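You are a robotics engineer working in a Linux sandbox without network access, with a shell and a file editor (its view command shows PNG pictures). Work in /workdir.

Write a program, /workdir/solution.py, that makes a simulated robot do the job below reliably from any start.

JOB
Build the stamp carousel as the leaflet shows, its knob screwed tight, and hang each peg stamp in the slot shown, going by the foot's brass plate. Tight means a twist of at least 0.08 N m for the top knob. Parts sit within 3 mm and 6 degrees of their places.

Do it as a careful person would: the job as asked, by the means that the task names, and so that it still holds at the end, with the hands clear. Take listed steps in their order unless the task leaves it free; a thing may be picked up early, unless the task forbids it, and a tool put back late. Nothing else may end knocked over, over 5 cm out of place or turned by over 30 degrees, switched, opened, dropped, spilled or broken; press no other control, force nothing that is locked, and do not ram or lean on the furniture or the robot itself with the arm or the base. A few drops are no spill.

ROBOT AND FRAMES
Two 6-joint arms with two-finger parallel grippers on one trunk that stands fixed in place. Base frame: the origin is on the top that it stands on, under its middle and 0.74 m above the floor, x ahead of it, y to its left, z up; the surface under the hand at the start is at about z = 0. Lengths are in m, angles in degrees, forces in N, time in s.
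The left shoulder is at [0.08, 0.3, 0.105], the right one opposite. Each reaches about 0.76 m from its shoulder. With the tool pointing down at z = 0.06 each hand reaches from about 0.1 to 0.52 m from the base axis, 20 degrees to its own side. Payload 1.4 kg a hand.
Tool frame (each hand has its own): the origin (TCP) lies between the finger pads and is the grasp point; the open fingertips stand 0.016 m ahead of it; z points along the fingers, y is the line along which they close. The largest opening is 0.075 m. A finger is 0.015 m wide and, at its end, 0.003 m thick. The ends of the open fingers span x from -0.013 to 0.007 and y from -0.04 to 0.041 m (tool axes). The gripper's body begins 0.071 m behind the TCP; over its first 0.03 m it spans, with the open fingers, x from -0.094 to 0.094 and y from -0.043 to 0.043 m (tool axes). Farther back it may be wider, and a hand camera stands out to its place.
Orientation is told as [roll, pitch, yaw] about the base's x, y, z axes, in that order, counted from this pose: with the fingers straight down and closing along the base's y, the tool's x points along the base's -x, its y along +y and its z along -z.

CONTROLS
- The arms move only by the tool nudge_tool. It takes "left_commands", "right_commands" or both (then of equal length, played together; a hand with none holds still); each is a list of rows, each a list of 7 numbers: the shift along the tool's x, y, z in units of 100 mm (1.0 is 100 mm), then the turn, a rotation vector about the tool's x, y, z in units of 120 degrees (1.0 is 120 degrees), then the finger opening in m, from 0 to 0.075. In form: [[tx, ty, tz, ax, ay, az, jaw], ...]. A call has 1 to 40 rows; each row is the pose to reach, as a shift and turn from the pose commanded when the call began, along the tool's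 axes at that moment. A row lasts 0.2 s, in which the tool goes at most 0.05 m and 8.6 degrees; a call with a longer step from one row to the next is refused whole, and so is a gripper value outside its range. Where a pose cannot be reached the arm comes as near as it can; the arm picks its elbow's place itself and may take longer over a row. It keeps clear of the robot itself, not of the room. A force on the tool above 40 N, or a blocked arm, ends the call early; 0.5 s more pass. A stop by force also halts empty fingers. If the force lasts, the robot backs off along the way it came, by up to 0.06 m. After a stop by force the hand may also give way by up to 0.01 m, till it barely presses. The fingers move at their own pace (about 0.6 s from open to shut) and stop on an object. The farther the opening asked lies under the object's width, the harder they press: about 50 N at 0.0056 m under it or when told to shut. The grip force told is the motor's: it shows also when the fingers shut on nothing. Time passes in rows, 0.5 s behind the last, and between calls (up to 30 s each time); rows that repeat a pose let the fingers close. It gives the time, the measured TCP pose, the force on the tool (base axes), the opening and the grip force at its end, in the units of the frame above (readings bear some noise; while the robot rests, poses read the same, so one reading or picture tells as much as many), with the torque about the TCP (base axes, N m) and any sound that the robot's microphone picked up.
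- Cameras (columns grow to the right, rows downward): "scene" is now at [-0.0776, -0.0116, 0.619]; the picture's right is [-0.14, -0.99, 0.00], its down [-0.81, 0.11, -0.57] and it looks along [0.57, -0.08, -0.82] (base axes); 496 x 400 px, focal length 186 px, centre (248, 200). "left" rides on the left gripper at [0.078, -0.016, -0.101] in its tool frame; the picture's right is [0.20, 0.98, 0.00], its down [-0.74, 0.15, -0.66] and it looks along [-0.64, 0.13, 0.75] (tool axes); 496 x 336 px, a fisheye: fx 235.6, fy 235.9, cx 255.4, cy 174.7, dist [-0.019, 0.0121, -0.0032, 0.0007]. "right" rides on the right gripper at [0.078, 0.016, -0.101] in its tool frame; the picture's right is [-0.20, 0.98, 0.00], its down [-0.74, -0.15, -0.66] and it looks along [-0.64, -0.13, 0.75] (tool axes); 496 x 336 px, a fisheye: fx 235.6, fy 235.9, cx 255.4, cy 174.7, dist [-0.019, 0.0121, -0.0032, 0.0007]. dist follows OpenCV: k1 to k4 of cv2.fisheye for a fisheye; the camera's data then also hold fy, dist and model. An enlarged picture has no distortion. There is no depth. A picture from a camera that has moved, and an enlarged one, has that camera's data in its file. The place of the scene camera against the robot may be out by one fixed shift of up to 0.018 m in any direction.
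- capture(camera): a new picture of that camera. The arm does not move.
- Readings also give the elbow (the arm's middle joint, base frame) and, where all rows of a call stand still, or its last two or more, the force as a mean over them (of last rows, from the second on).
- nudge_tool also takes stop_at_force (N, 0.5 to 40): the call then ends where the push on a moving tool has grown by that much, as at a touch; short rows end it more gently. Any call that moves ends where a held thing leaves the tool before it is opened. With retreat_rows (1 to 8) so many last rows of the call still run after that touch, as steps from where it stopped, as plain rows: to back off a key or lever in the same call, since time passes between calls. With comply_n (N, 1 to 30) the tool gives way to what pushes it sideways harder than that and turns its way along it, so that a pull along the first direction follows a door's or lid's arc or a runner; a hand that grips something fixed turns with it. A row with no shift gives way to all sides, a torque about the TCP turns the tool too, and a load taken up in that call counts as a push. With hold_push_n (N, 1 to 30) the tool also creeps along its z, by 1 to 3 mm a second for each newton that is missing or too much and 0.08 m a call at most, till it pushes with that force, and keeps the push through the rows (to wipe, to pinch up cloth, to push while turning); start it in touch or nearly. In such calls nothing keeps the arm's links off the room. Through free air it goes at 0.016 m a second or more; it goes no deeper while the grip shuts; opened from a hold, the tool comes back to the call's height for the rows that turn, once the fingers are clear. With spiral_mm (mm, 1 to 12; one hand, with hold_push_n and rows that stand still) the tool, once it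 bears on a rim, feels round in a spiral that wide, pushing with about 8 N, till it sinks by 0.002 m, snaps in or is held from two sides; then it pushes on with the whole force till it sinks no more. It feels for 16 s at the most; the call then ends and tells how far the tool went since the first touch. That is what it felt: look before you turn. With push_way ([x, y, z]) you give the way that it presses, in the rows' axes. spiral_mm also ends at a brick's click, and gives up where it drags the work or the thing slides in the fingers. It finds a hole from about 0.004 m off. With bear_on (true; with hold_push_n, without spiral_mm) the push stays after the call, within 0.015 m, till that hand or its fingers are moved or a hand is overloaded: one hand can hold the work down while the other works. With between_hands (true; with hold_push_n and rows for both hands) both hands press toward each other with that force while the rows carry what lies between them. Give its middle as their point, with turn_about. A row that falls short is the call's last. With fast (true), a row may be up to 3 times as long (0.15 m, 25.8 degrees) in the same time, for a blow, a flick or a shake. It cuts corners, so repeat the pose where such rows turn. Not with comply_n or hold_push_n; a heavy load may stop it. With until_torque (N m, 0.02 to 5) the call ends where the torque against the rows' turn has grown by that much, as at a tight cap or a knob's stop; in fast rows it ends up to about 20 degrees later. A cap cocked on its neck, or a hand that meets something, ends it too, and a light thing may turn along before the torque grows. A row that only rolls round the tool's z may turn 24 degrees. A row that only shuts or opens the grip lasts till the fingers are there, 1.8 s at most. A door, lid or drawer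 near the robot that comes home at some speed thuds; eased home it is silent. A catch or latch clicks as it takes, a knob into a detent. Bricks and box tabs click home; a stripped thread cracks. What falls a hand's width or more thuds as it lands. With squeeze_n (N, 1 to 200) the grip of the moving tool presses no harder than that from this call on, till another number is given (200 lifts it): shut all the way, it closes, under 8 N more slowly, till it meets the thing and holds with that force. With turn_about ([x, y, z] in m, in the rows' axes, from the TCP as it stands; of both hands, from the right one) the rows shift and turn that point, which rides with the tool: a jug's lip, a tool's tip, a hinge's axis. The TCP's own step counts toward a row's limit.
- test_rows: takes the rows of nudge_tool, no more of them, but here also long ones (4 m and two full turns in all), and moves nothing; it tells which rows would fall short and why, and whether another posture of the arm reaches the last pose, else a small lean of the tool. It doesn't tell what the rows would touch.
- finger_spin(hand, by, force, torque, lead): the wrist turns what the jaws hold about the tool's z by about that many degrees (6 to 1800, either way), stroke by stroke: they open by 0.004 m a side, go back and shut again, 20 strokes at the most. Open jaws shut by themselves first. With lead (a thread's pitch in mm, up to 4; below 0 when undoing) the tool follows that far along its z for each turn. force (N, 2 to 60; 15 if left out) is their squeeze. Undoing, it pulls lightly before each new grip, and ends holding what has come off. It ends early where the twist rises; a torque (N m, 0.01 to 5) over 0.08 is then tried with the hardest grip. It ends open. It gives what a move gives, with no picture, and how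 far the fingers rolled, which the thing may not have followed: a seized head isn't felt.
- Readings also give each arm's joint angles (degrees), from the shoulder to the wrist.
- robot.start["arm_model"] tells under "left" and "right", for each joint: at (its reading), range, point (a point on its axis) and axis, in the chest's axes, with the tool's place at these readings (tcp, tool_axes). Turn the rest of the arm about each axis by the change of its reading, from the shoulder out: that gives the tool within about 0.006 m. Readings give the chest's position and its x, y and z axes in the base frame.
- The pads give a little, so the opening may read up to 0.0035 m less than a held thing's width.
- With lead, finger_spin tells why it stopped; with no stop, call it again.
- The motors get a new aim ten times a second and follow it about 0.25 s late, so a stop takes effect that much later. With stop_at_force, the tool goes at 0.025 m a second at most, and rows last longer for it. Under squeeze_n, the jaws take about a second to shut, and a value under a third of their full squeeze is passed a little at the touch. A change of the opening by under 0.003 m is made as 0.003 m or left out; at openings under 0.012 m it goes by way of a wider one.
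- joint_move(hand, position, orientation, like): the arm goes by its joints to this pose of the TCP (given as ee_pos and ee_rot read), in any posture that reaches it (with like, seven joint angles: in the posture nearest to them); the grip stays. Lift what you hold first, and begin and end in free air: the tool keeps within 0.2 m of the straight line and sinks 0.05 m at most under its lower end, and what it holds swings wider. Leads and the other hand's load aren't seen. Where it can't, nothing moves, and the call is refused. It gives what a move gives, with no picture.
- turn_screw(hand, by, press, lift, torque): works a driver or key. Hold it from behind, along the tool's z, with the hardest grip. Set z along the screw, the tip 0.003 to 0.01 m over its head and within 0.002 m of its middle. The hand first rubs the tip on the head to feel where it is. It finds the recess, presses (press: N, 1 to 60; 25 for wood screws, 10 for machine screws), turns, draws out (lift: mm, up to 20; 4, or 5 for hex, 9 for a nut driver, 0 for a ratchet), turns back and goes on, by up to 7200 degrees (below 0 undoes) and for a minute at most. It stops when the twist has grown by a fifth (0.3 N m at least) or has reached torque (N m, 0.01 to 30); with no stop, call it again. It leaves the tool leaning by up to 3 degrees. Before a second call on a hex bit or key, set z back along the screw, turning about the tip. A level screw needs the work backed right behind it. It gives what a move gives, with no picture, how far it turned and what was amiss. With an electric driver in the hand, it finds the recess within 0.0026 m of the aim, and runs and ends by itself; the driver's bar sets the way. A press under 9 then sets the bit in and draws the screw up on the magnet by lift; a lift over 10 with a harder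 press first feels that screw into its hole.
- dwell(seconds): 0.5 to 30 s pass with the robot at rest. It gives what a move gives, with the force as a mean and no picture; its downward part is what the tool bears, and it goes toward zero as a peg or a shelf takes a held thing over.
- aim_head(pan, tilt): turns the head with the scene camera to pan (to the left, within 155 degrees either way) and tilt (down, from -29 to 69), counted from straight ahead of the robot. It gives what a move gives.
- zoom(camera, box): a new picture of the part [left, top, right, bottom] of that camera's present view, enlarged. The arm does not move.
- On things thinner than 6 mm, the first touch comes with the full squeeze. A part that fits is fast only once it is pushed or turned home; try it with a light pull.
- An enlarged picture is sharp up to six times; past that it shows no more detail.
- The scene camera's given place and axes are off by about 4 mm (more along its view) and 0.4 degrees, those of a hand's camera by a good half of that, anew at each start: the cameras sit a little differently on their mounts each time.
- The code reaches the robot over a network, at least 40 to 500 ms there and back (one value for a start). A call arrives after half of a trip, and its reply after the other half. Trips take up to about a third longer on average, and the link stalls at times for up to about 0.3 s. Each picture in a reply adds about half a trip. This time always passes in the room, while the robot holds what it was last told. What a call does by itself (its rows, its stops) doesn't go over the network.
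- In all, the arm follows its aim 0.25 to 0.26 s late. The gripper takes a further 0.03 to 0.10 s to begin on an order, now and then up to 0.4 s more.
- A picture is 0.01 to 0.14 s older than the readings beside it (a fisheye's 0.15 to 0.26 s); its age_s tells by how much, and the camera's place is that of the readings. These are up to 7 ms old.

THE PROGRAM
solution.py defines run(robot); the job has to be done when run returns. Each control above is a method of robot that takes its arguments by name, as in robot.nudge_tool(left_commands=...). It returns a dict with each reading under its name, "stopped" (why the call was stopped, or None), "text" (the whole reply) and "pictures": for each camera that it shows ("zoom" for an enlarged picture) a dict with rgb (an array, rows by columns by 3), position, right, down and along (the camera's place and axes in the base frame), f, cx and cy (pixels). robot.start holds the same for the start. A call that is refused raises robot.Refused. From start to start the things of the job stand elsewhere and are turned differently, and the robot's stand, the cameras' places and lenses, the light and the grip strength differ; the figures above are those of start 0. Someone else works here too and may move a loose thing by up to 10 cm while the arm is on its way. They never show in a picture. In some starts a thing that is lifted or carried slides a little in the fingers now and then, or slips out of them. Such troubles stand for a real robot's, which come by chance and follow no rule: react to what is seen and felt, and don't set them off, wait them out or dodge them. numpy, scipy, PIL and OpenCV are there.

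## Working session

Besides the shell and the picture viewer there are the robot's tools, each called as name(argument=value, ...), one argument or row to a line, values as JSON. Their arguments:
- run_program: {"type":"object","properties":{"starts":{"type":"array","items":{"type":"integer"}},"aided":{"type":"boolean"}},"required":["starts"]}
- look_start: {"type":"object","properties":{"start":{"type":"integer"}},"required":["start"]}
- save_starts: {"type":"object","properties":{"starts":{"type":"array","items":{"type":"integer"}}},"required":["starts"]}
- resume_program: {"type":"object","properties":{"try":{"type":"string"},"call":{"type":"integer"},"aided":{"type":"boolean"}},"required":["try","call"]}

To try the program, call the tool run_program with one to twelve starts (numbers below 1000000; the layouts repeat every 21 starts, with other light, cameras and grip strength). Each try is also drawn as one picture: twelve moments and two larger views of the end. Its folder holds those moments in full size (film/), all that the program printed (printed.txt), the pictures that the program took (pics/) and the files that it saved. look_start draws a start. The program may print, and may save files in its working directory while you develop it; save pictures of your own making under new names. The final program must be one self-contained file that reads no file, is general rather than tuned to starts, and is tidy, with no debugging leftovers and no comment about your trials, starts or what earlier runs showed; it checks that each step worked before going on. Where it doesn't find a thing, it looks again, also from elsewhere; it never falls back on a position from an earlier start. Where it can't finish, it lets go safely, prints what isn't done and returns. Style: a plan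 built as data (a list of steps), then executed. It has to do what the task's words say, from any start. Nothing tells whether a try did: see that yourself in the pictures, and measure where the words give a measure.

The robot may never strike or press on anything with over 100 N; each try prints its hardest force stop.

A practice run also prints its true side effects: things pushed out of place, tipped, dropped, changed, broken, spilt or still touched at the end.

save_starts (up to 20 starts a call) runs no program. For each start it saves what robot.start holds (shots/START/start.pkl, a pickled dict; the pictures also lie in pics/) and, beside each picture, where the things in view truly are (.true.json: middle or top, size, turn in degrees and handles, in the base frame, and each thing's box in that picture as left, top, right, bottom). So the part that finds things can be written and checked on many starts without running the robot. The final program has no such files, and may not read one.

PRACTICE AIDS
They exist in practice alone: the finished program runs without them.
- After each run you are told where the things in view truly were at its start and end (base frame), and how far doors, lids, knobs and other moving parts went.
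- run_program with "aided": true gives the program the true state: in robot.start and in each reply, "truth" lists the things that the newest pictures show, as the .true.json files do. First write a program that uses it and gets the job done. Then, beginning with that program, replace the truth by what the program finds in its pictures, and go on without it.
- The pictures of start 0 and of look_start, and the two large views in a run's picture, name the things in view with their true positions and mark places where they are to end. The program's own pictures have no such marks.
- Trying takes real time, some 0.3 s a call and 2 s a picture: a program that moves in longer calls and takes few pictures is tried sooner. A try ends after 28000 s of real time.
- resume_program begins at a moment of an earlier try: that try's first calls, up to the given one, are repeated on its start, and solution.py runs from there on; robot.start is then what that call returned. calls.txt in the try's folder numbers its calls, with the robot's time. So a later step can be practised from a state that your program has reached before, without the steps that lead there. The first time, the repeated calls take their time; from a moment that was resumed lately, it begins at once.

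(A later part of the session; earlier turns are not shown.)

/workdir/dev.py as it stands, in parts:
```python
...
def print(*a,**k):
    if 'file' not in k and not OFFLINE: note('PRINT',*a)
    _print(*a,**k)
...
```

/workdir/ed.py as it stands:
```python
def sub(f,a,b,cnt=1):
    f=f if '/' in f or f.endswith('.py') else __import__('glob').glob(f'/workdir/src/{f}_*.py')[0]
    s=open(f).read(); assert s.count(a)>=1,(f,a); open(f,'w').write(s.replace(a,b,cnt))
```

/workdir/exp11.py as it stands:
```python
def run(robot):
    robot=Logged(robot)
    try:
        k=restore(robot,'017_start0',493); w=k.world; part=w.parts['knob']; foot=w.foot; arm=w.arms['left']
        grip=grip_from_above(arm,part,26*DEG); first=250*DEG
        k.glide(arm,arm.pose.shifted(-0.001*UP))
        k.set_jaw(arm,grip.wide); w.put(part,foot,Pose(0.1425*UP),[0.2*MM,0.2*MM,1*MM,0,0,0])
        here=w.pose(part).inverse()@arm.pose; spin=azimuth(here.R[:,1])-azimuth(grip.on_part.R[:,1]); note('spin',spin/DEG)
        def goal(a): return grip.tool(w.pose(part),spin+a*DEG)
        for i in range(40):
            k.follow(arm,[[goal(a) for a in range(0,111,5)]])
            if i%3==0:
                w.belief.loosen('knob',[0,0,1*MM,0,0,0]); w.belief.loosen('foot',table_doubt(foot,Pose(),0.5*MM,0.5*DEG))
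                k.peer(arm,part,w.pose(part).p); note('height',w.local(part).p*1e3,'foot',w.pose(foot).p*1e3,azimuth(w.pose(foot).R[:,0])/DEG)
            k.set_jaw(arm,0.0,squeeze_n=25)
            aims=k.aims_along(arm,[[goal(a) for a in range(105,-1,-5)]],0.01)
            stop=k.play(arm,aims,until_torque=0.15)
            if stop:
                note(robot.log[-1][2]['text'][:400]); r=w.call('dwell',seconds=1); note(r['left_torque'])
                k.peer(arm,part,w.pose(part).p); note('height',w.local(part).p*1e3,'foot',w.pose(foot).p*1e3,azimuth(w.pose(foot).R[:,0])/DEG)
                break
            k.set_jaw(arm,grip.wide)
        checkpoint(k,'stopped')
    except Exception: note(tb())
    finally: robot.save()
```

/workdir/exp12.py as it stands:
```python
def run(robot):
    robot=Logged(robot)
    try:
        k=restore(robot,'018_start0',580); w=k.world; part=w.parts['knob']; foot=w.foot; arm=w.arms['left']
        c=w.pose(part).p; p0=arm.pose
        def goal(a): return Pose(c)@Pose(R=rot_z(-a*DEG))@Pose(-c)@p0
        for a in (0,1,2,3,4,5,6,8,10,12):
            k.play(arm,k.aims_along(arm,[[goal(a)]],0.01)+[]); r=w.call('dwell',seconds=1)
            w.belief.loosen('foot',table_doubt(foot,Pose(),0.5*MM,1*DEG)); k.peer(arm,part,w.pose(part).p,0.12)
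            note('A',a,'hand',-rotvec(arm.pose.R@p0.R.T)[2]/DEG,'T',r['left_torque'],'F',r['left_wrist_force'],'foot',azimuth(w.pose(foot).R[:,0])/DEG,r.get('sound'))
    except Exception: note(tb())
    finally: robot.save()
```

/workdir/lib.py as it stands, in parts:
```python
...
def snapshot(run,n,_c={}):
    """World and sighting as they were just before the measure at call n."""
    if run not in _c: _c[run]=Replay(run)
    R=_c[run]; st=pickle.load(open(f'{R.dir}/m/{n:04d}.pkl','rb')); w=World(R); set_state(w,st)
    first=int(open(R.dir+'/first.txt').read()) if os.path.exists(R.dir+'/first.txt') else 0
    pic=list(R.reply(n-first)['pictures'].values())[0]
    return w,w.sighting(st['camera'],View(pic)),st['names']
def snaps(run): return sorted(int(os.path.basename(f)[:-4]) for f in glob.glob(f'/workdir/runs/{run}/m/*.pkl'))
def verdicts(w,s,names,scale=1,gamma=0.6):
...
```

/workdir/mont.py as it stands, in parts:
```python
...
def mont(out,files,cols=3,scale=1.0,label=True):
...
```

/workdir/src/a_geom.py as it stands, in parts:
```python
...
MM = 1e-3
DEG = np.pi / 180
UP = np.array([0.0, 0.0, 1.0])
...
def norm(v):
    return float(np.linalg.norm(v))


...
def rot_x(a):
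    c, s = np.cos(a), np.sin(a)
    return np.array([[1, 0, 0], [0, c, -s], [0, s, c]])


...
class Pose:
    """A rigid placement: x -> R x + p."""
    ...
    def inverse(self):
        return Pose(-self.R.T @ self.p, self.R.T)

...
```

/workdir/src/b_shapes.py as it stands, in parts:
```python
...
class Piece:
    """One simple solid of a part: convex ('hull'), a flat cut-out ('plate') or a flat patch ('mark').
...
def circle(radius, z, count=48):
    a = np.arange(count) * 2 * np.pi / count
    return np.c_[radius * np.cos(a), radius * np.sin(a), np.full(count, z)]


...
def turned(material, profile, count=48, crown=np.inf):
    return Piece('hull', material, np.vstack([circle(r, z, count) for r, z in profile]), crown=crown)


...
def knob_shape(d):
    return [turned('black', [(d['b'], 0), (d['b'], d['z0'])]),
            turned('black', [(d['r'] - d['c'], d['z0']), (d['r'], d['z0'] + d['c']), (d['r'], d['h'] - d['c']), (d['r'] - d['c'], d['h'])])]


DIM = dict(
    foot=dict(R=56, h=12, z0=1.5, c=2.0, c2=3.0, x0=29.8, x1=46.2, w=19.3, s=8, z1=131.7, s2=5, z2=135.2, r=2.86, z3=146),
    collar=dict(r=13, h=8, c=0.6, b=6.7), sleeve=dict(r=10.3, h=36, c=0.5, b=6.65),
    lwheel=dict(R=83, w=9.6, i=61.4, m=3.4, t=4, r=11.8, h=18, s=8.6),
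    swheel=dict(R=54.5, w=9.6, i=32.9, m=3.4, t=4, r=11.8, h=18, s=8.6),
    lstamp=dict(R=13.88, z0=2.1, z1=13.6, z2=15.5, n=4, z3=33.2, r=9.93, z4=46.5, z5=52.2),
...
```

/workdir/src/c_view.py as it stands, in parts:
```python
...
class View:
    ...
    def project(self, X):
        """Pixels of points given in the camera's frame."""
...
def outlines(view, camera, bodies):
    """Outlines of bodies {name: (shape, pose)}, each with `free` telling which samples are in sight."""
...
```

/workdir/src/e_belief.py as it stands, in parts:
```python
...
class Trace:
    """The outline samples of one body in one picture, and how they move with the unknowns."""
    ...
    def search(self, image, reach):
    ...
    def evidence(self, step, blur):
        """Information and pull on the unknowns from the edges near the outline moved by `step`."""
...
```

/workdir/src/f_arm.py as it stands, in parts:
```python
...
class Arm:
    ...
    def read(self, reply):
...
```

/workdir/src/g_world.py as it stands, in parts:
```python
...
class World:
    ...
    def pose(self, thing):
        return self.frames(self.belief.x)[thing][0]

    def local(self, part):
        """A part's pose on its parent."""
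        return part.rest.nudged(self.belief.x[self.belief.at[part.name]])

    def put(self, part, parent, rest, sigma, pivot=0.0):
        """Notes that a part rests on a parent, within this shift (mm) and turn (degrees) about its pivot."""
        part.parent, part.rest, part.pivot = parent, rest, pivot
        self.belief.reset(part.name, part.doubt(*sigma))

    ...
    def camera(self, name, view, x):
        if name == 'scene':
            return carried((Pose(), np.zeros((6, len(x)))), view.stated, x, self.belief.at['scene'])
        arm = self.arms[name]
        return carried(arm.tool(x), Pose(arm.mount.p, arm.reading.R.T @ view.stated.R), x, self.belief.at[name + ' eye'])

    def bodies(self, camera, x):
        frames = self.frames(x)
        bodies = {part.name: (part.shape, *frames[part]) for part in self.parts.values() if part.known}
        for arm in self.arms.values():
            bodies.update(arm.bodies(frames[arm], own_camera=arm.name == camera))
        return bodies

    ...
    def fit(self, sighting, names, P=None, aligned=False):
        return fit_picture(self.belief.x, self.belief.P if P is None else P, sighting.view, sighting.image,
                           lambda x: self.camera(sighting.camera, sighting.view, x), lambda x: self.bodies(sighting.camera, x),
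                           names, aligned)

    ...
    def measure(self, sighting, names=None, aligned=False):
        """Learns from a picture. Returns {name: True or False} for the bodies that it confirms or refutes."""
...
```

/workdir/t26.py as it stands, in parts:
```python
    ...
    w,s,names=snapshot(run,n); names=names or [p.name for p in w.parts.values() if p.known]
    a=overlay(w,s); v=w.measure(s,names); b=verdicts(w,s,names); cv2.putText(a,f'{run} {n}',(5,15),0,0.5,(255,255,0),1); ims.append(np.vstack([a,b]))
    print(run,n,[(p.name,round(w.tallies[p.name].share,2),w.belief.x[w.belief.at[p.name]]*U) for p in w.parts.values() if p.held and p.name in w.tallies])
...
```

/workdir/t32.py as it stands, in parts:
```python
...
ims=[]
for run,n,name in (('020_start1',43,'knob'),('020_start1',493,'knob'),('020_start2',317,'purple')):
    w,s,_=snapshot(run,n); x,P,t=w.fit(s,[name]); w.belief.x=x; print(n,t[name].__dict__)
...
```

View /workdir/o.png

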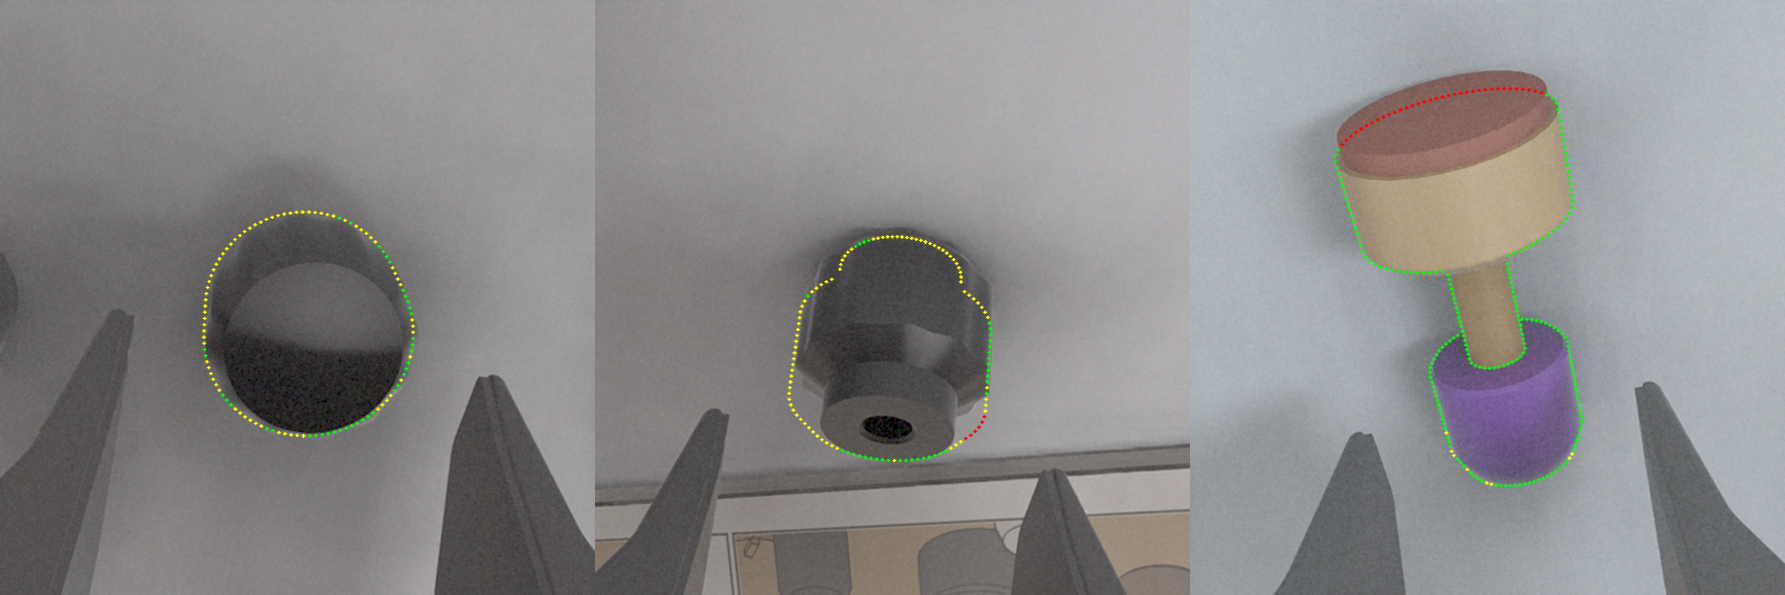

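```bash
cd /workdir && cat > t33.py <<'EOF'
exec(open('lib.py').read())
ims=[]
L=[('020_start1',43),('020_start1',493),('020_start1',505),('020_start1',513)]+[('017_start0',n) for n in snaps('017_start0')[1:2]+snaps('017_start0')[3:4]+snaps('017_start0')[-1:]]+[('018_start0',snaps('018_start0')[3])]
for run,n in L:
    w,s,_=snapshot(run,n); p=w.parts['knob']; cam=w.camera(s.camera,s.view,w.belief.x)[0]; X=cam.inverse()(w.pose(p)(0.012*UP)); c=s.view.project(X); r=0.021*s.view.f[0]/norm(X)
    M=np.array([[220/r,0,220-220/r*c[0]],[0,220/r,220-220/r*c[1]]]); im=cv2.warpAffine(cv2.GaussianBlur(s.image,(0,0),0.7),M,(440,440),flags=cv2.INTER_CUBIC)
    im=(np.clip(im/1.1,0,1)**0.8*255).astype('u1')[:,:,::-1].copy(); cv2.putText(im,f'{run} {n}',(3,14),0,0.45,(0,255,255),1); ims.append(im)
mont('o.png',ims,4)
EOF
python3 t33.py
```

```text
(no output)
```

View /workdir/o.png

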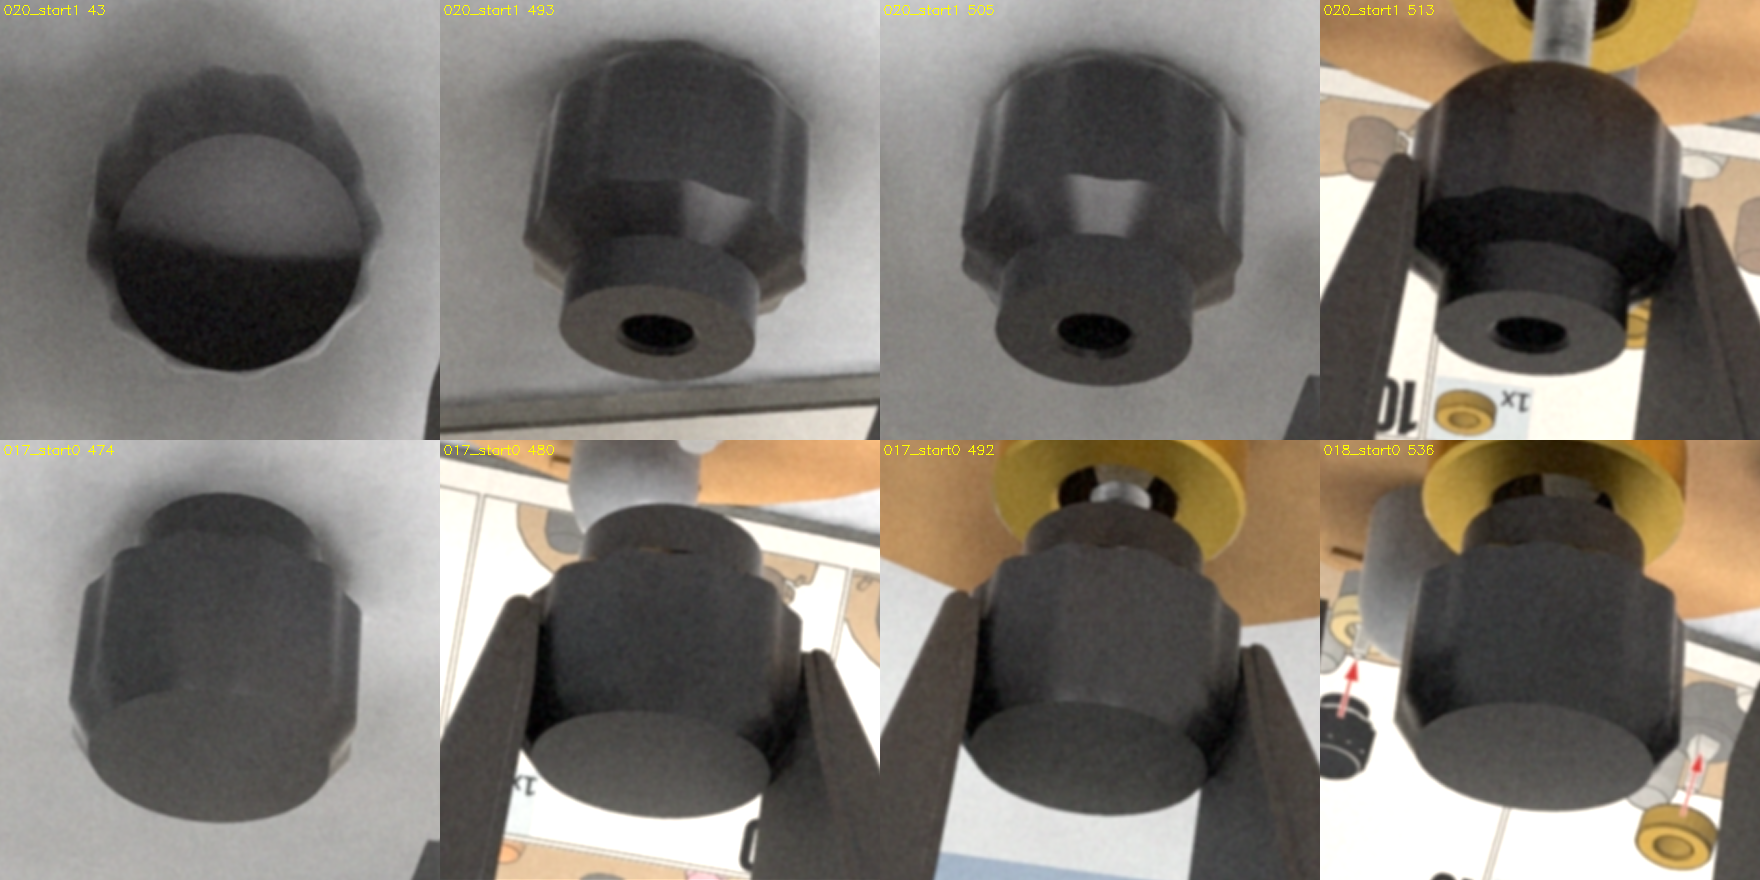

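```bash
cd /workdir && python3 - <<'EOF'
from ed import sub
sub('b','''    Above its `crown` a piece is a glossy dome, whose outline is hard to see.
    """

    def __init__(self, kind, material, points, thickness=0.0, facing=1, crown=np.inf):
        self.kind, self.material, self.facing, self.crown = kind, material, facing, crown * MM
''','''    A piece `facing` down shows only from below. Above its `crown` it is a glossy dome, whose outline is hard to see.
    Its true outline strays from the given one by its `roughness`.
    """

    def __init__(self, kind, material, points, thickness=0.0, facing=1, crown=np.inf, roughness=0.16):
        self.kind, self.material, self.facing, self.crown, self.roughness = kind, material, facing, crown * MM, roughness * MM
''')
sub('b','''def turned(material, profile, count=48, crown=np.inf):
    return Piece('hull', material, np.vstack([circle(r, z, count) for r, z in profile]), crown=crown)''','''def turned(material, profile, count=48, **traits):
    return Piece('hull', material, np.vstack([circle(r, z, count) for r, z in profile]), **traits)''')
sub('b','''crown=d['z4'] + 2)]''','''crown=d['z4'] + 2),
            turned('rubber', [(d['R'] - 0.9, 0), (d['R'] - 0.9, d['z0'])], facing=-1)]''')
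sub('b','''    return [turned('black', [(d['b'], 0), (d['b'], d['z0'])]),
            turned('black', [(d['r'] - d['c'], d['z0']), (d['r'], d['z0'] + d['c']), (d['r'], d['h'] - d['c']), (d['r'] - d['c'], d['h'])])]''','''    return [turned('black', [(d['b'], 0), (d['b'], d['z0'])]),
            turned('black', [(d['b'], d['z0']), (d['r'], d['z1']), (d['r'], d['z2']), (d['t'], d['h'])], roughness=0.45),
            Piece('mark', 'hole', circle(d['hole'], 0, 24), facing=-1)]''')
sub('b',"knob=dict(b=8.5, z0=6, r=13.1, c=2.6, h=23.4))","knob=dict(b=8.5, z0=6, r=12.9, z1=9, z2=21, t=10.5, h=23.6, hole=3.1))")
sub('c','''        if piece.kind == 'hull':
            nearest''','''        if piece.facing < 0 and eye[2] > piece.centre[2] + 20 * piece.half_height:
            return piece.points[:0], piece.points[:0]
        if piece.kind == 'hull':
            nearest''')
sub('c',"if piece.kind == 'mark' and above != (piece.facing > 0):","if piece.kind == 'mark' and piece.facing > 0 and not above:")
sub('e','''        self.blur, self.depth = np.maximum(1.0, SHAPE_DOUBT * scale), np.maximum(2.5, 2.2 * MM * scale)
''','''        roughness = np.concatenate([np.full(o.free.sum(), o.piece.roughness) for o in pieces])
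        self.blur, self.depth = np.maximum(1.0, roughness * scale), np.maximum(2.5, 2.2 * MM * scale)
''')
sub('e','''its shift and turn, a swelling of its outline, and single edges.
MODEL_DOUBT = np.repeat([0.12 * MM, 0.2 * DEG], 3)
SWELL_DOUBT, SHAPE_DOUBT = 0.1 * MM, 0.16 * MM''','''its shift and turn, and a swelling of its outline.
MODEL_DOUBT, SWELL_DOUBT = np.repeat([0.12 * MM, 0.2 * DEG], 3), 0.1 * MM''')
sub('e',"np.median(t.blur) ** 1.5)","min(np.median(t.blur) ** 1.5, 2 * np.median(t.blur)))")
sub('d',"brown=(0.44, 0.29, 0.20))","brown=(0.44, 0.29, 0.20), rubber=(0.66, 0.35, 0.31))")
sub('h',"piece.material != 'steel' and","piece.material not in ('steel', 'rubber') and")
EOF
cat > t34.py <<'EOF'
exec(open('lib.py').read())
from scipy.optimize import minimize
for n,pts in ((317,[(290,85),(250,130),(330,100)]),(302,[(230,180),(200,150),(260,200)])):
    w,s,_=snapshot('020_start2',n); print([s.image[y,x] for x,y in [(230,85),(230,180),(220,150)]])
L=[('020_start1',43,0),('020_start1',493,1),('020_start1',505,1),('017_start0',474,0),('017_start0',480,0),('017_start0',492,0),('018_start0',536,0),('018_start0',550,0)]
S=[]
for run,n,inv in L:
    if n not in snaps(run): continue
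    w,s,_=snapshot(run,n); p=w.parts['knob']
    if not p.loose: w.measure(s)
    S.append((w,s,p,inv,p.parent,w.local(p)))
keys=['b','z0','r','z1','z2','t','h','hole']
def cost(v,show=False):
    d=dict(zip(keys,v)); tot=0; ims=[]
    for w,s,p,inv,par,pose in S:
        p.shape=knob_shape(d)
        if par is None: w.put(p,None,Pose(pose.p+inv*d['h']*MM*UP,rot_x(np.pi*inv)),(2,2,0.4,0,0,0))
        else: w.put(p,par,pose,(1,1,1,1,1,0) if p.held else (.3,.3,1,0,0,0),0.012)
        at=w.belief.at['knob']; P=np.zeros_like(w.belief.P); P[at,at]=w.belief.P[at,at]
        x,_,t=w.fit(s,['knob'],P); keep=w.belief.x; w.belief.x=x
        cam,cs=w.camera(s.camera,s.view,x); B=w.bodies(s.camera,x); ps=[o for o in outlines(s.view,cam,{k:b[:2] for k,b in B.items()}) if o.name=='knob' and o.free.any()]
        tr=Trace(s.view,'knob',ps,cam,cs,*B['knob'][1:]); tr.search(s.image,9); tr.evidence(0*x,0); tot-=np.sqrt(tr.support).mean()
        if show: print(inv,'%.2f %.2f'%(t['knob'].share,t['knob'].likeness),w.local(p).p*1e3); ims.append(verdicts(w,s,['knob'],0.9,0.5))
        w.belief.x=keep
    if show: mont('o.png',ims,4)
    return tot
v=np.array([DIM['knob'][k] for k in keys],float); best=cost(v,True); print(best)
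for step in (0.6,0.3,0.3,0.15):
    for i in range(len(v)):
        for sg in (1,-1):
            while True:
                u=v.copy(); u[i]+=sg*step; c=cost(u)
                if c<best-0.002: v,best=u,c
                else: break
    print(step,dict(zip(keys,v.round(2).tolist())),best,flush=True)
cost(v,True)
EOF
time python3 t34.py
```

```text
[array([0.55, 0.29, 0.26], dtype=float32), array([1.02, 0.78, 0.5 ], dtype=float32), array([1.03, 0.79, 0.51], dtype=float32)]
[array([0.29, 0.13, 0.11], dtype=float32), array([0.37, 0.17, 0.14], dtype=float32), array([0.35, 0.16, 0.13], dtype=float32)]
0 0.92 0.65 [441.29  22.05  -0.2 ]
1 0.76 0.70 [477.28  82.34  22.66]
1 0.81 0.76 [476.3   81.17  22.86]
0 0.94 0.86 [473.86  39.27  -0.37]
0 0.93 0.93 [ 7.12  0.13 24.71]
0 0.90 0.86 [ 6.41  0.41 25.73]
0 0.95 0.86 [  0.15  -0.34 139.86]
-4.222315991001569
0.6 {'b': 9.1, 'z0': 6.6, 'r': 12.9, 'z1': 7.8, 'z2': 19.8, 't': 9.9, 'h': 23.6, 'hole': 3.1} -4.605492050357684
0.3 {'b': 9.1, 'z0': 6.6, 'r': 12.9, 'z1': 7.5, 'z2': 20.1, 't': 9.9, 'h': 23.6, 'hole': 3.1} -4.620934114364337
0.3 {'b': 9.1, 'z0': 6.9, 'r': 12.9, 'z1': 7.5, 'z2': 20.1, 't': 9.9, 'h': 23.6, 'hole': 3.1} -4.640615987229923
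0.15 {'b': 9.1, 'z0': 6.9, 'r': 12.9, 'z1': 7.5, 'z2': 20.1, 't': 9.9, 'h': 23.6, 'hole': 3.25} -4.656550520668901
0 0.88 0.63 [441.18  22.39  -0.17]
1 0.86 0.84 [474.62  83.49  24.09]
1 0.92 0.92 [475.42  83.77  24.4 ]
0 0.98 0.88 [474.01  39.11   0.01]
0 0.97 0.97 [ 6.49  0.16 24.78]
0 0.97 0.86 [ 6.38  0.29 25.06]
0 1.00 0.83 [  0.32  -0.25 140.47]
real	0m43.892s
user	0m43.866s
sys	0m0.072s
```

View /workdir/o.png

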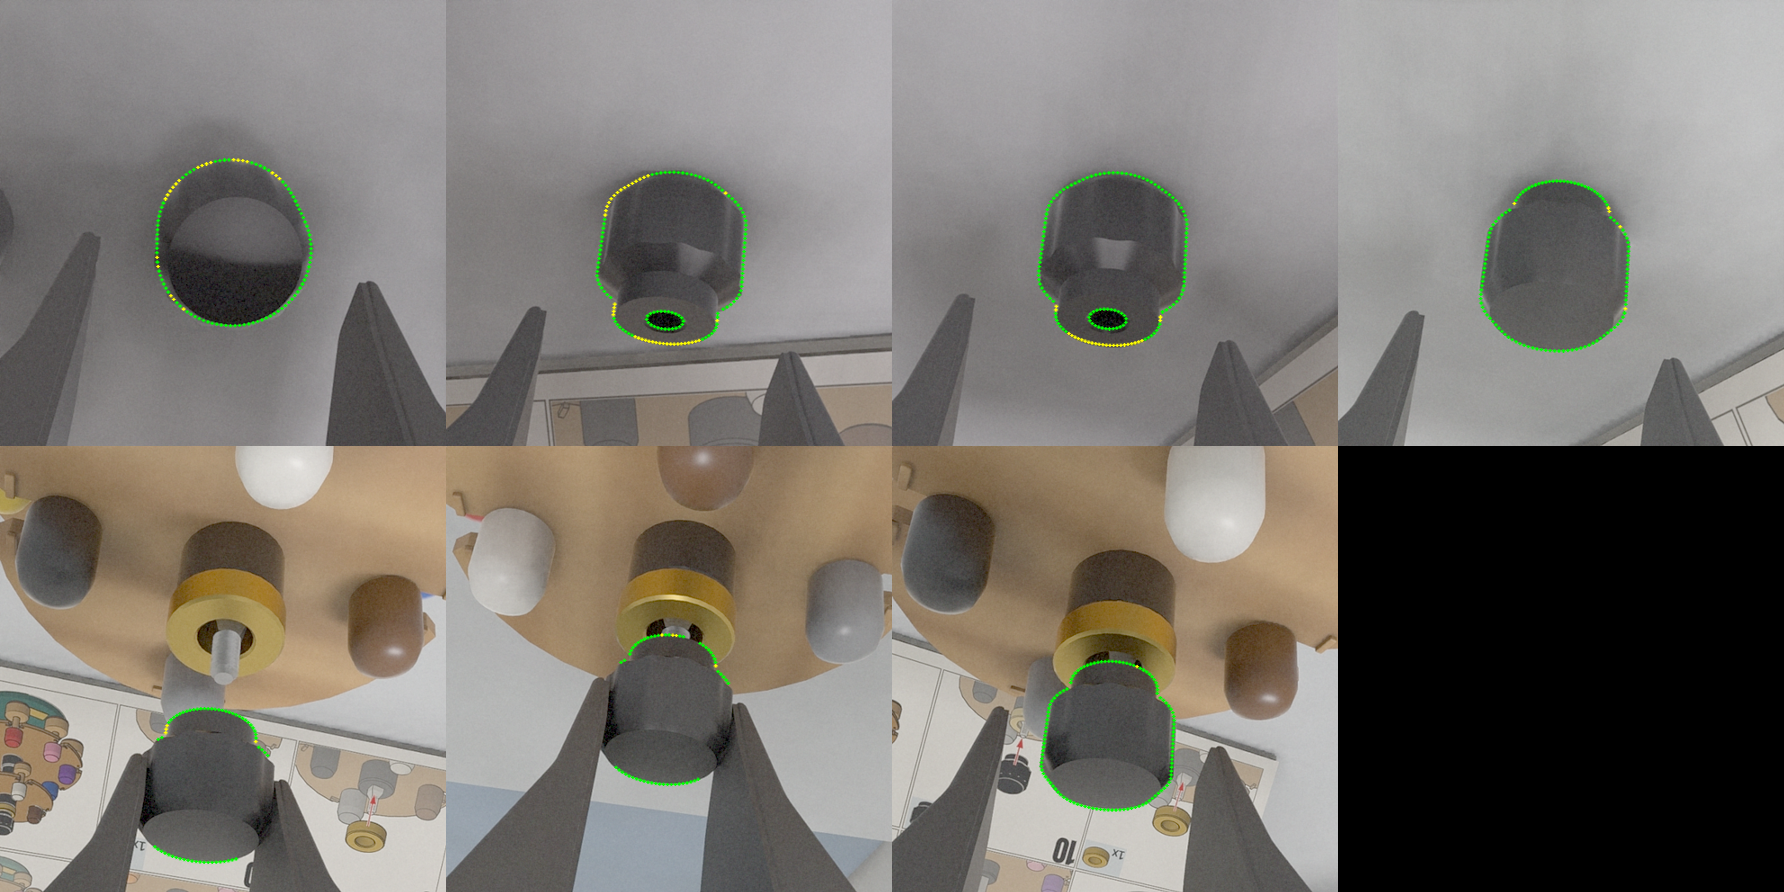

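```bash
cd /workdir && python3 - <<'EOF'
s=open('t34.py').read()
s=s.replace("('018_start0',550,0)]","('018_start0',579,2),('018_start0',575,3),('020_start1',513,4),('020_start1',529,4)]")
s=s.replace("        if par is None:","        if inv in(2,3): w.put(p,par,Pose((0.136+0.00025*(inv-2))*UP),(.3,.3,.1,0,0,0))\n        elif inv==4: w.put(p,par,pose@Pose(0.024*UP,rot_x(np.pi)),(1.5,1,1.5,1,2,0),0.012)\n        elif par is None:")
s=s.replace("    if not p.loose: w.measure(s)","    if not p.loose: w.measure(s,[q.name for q in w.parts.values() if q.known and q is not p])")
s=s.replace("v=np.array([DIM['knob'][k] for k in keys],float)","v=np.array([8.7,6,12.9,8,20.5,10,24,3.2])").replace("(0.6,0.3,0.3,0.15)","(0.3,0.3,0.15,0.15)").replace("for i in range(len(v)):","for i in (0,1,2,3,4,5,7):").replace("(2,2,0.4,0,0,0)","(2,2,0.3,0,0,0)")
open('t34.py','w').write(s)
EOF
python3 t34.py | tail -n +3
```

```text
0 0.91 0.68 [441.24  22.23  -0.11]
1 0.79 0.70 [477.3   82.48  22.92]
1 0.85 0.84 [476.04  82.04  23.47]
0 0.98 0.90 [473.82  39.37  -0.17]
0 1.00 1.00 [ 6.33  0.32 25.66]
0 0.97 0.87 [ 6.81  0.29 25.35]
0 0.97 0.89 [  0.21  -0.34 139.98]
2 1.00 0.83 [ -0.2    0.42 136.08]
3 0.97 0.86 [ -0.59  -0.57 136.39]
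4 0.95 0.56 [-4.87 -0.19  4.75]
4 0.98 0.83 [-6.22 -0.2   5.43]
-6.725494118838693
0.3 {'b': 8.7, 'z0': 6.0, 'r': 12.9, 'z1': 8.0, 'z2': 20.8, 't': 10.0, 'h': 24.0, 'hole': 3.8} -7.150721035681523
0.3 {'b': 8.7, 'z0': 6.0, 'r': 12.9, 'z1': 8.0, 'z2': 20.8, 't': 10.0, 'h': 24.0, 'hole': 3.8} -7.150721035681523
0.15 {'b': 8.7, 'z0': 6.15, 'r': 12.9, 'z1': 8.0, 'z2': 20.8, 't': 10.0, 'h': 24.0, 'hole': 3.95} -7.16554885021223
0.15 {'b': 8.7, 'z0': 6.15, 'r': 12.9, 'z1': 8.0, 'z2': 20.8, 't': 10.0, 'h': 24.0, 'hole': 3.95} -7.16554885021223
0 0.91 0.67 [441.25  22.12  -0.13]
1 0.92 0.89 [475.11  83.36  24.27]
1 0.98 0.97 [475.62  83.22  24.52]
0 0.98 0.88 [473.83  39.34  -0.2 ]
0 1.00 1.00 [ 6.34  0.33 25.64]
0 0.98 0.89 [ 6.79  0.29 25.37]
0 0.97 0.87 [  0.18  -0.36 139.93]
2 1.00 0.83 [ -0.21   0.43 136.08]
3 0.95 0.84 [ -0.59  -0.57 136.38]
4 0.97 0.62 [-5.49  0.    5.34]
4 0.99 0.85 [-6.65 -0.05  5.92]
```

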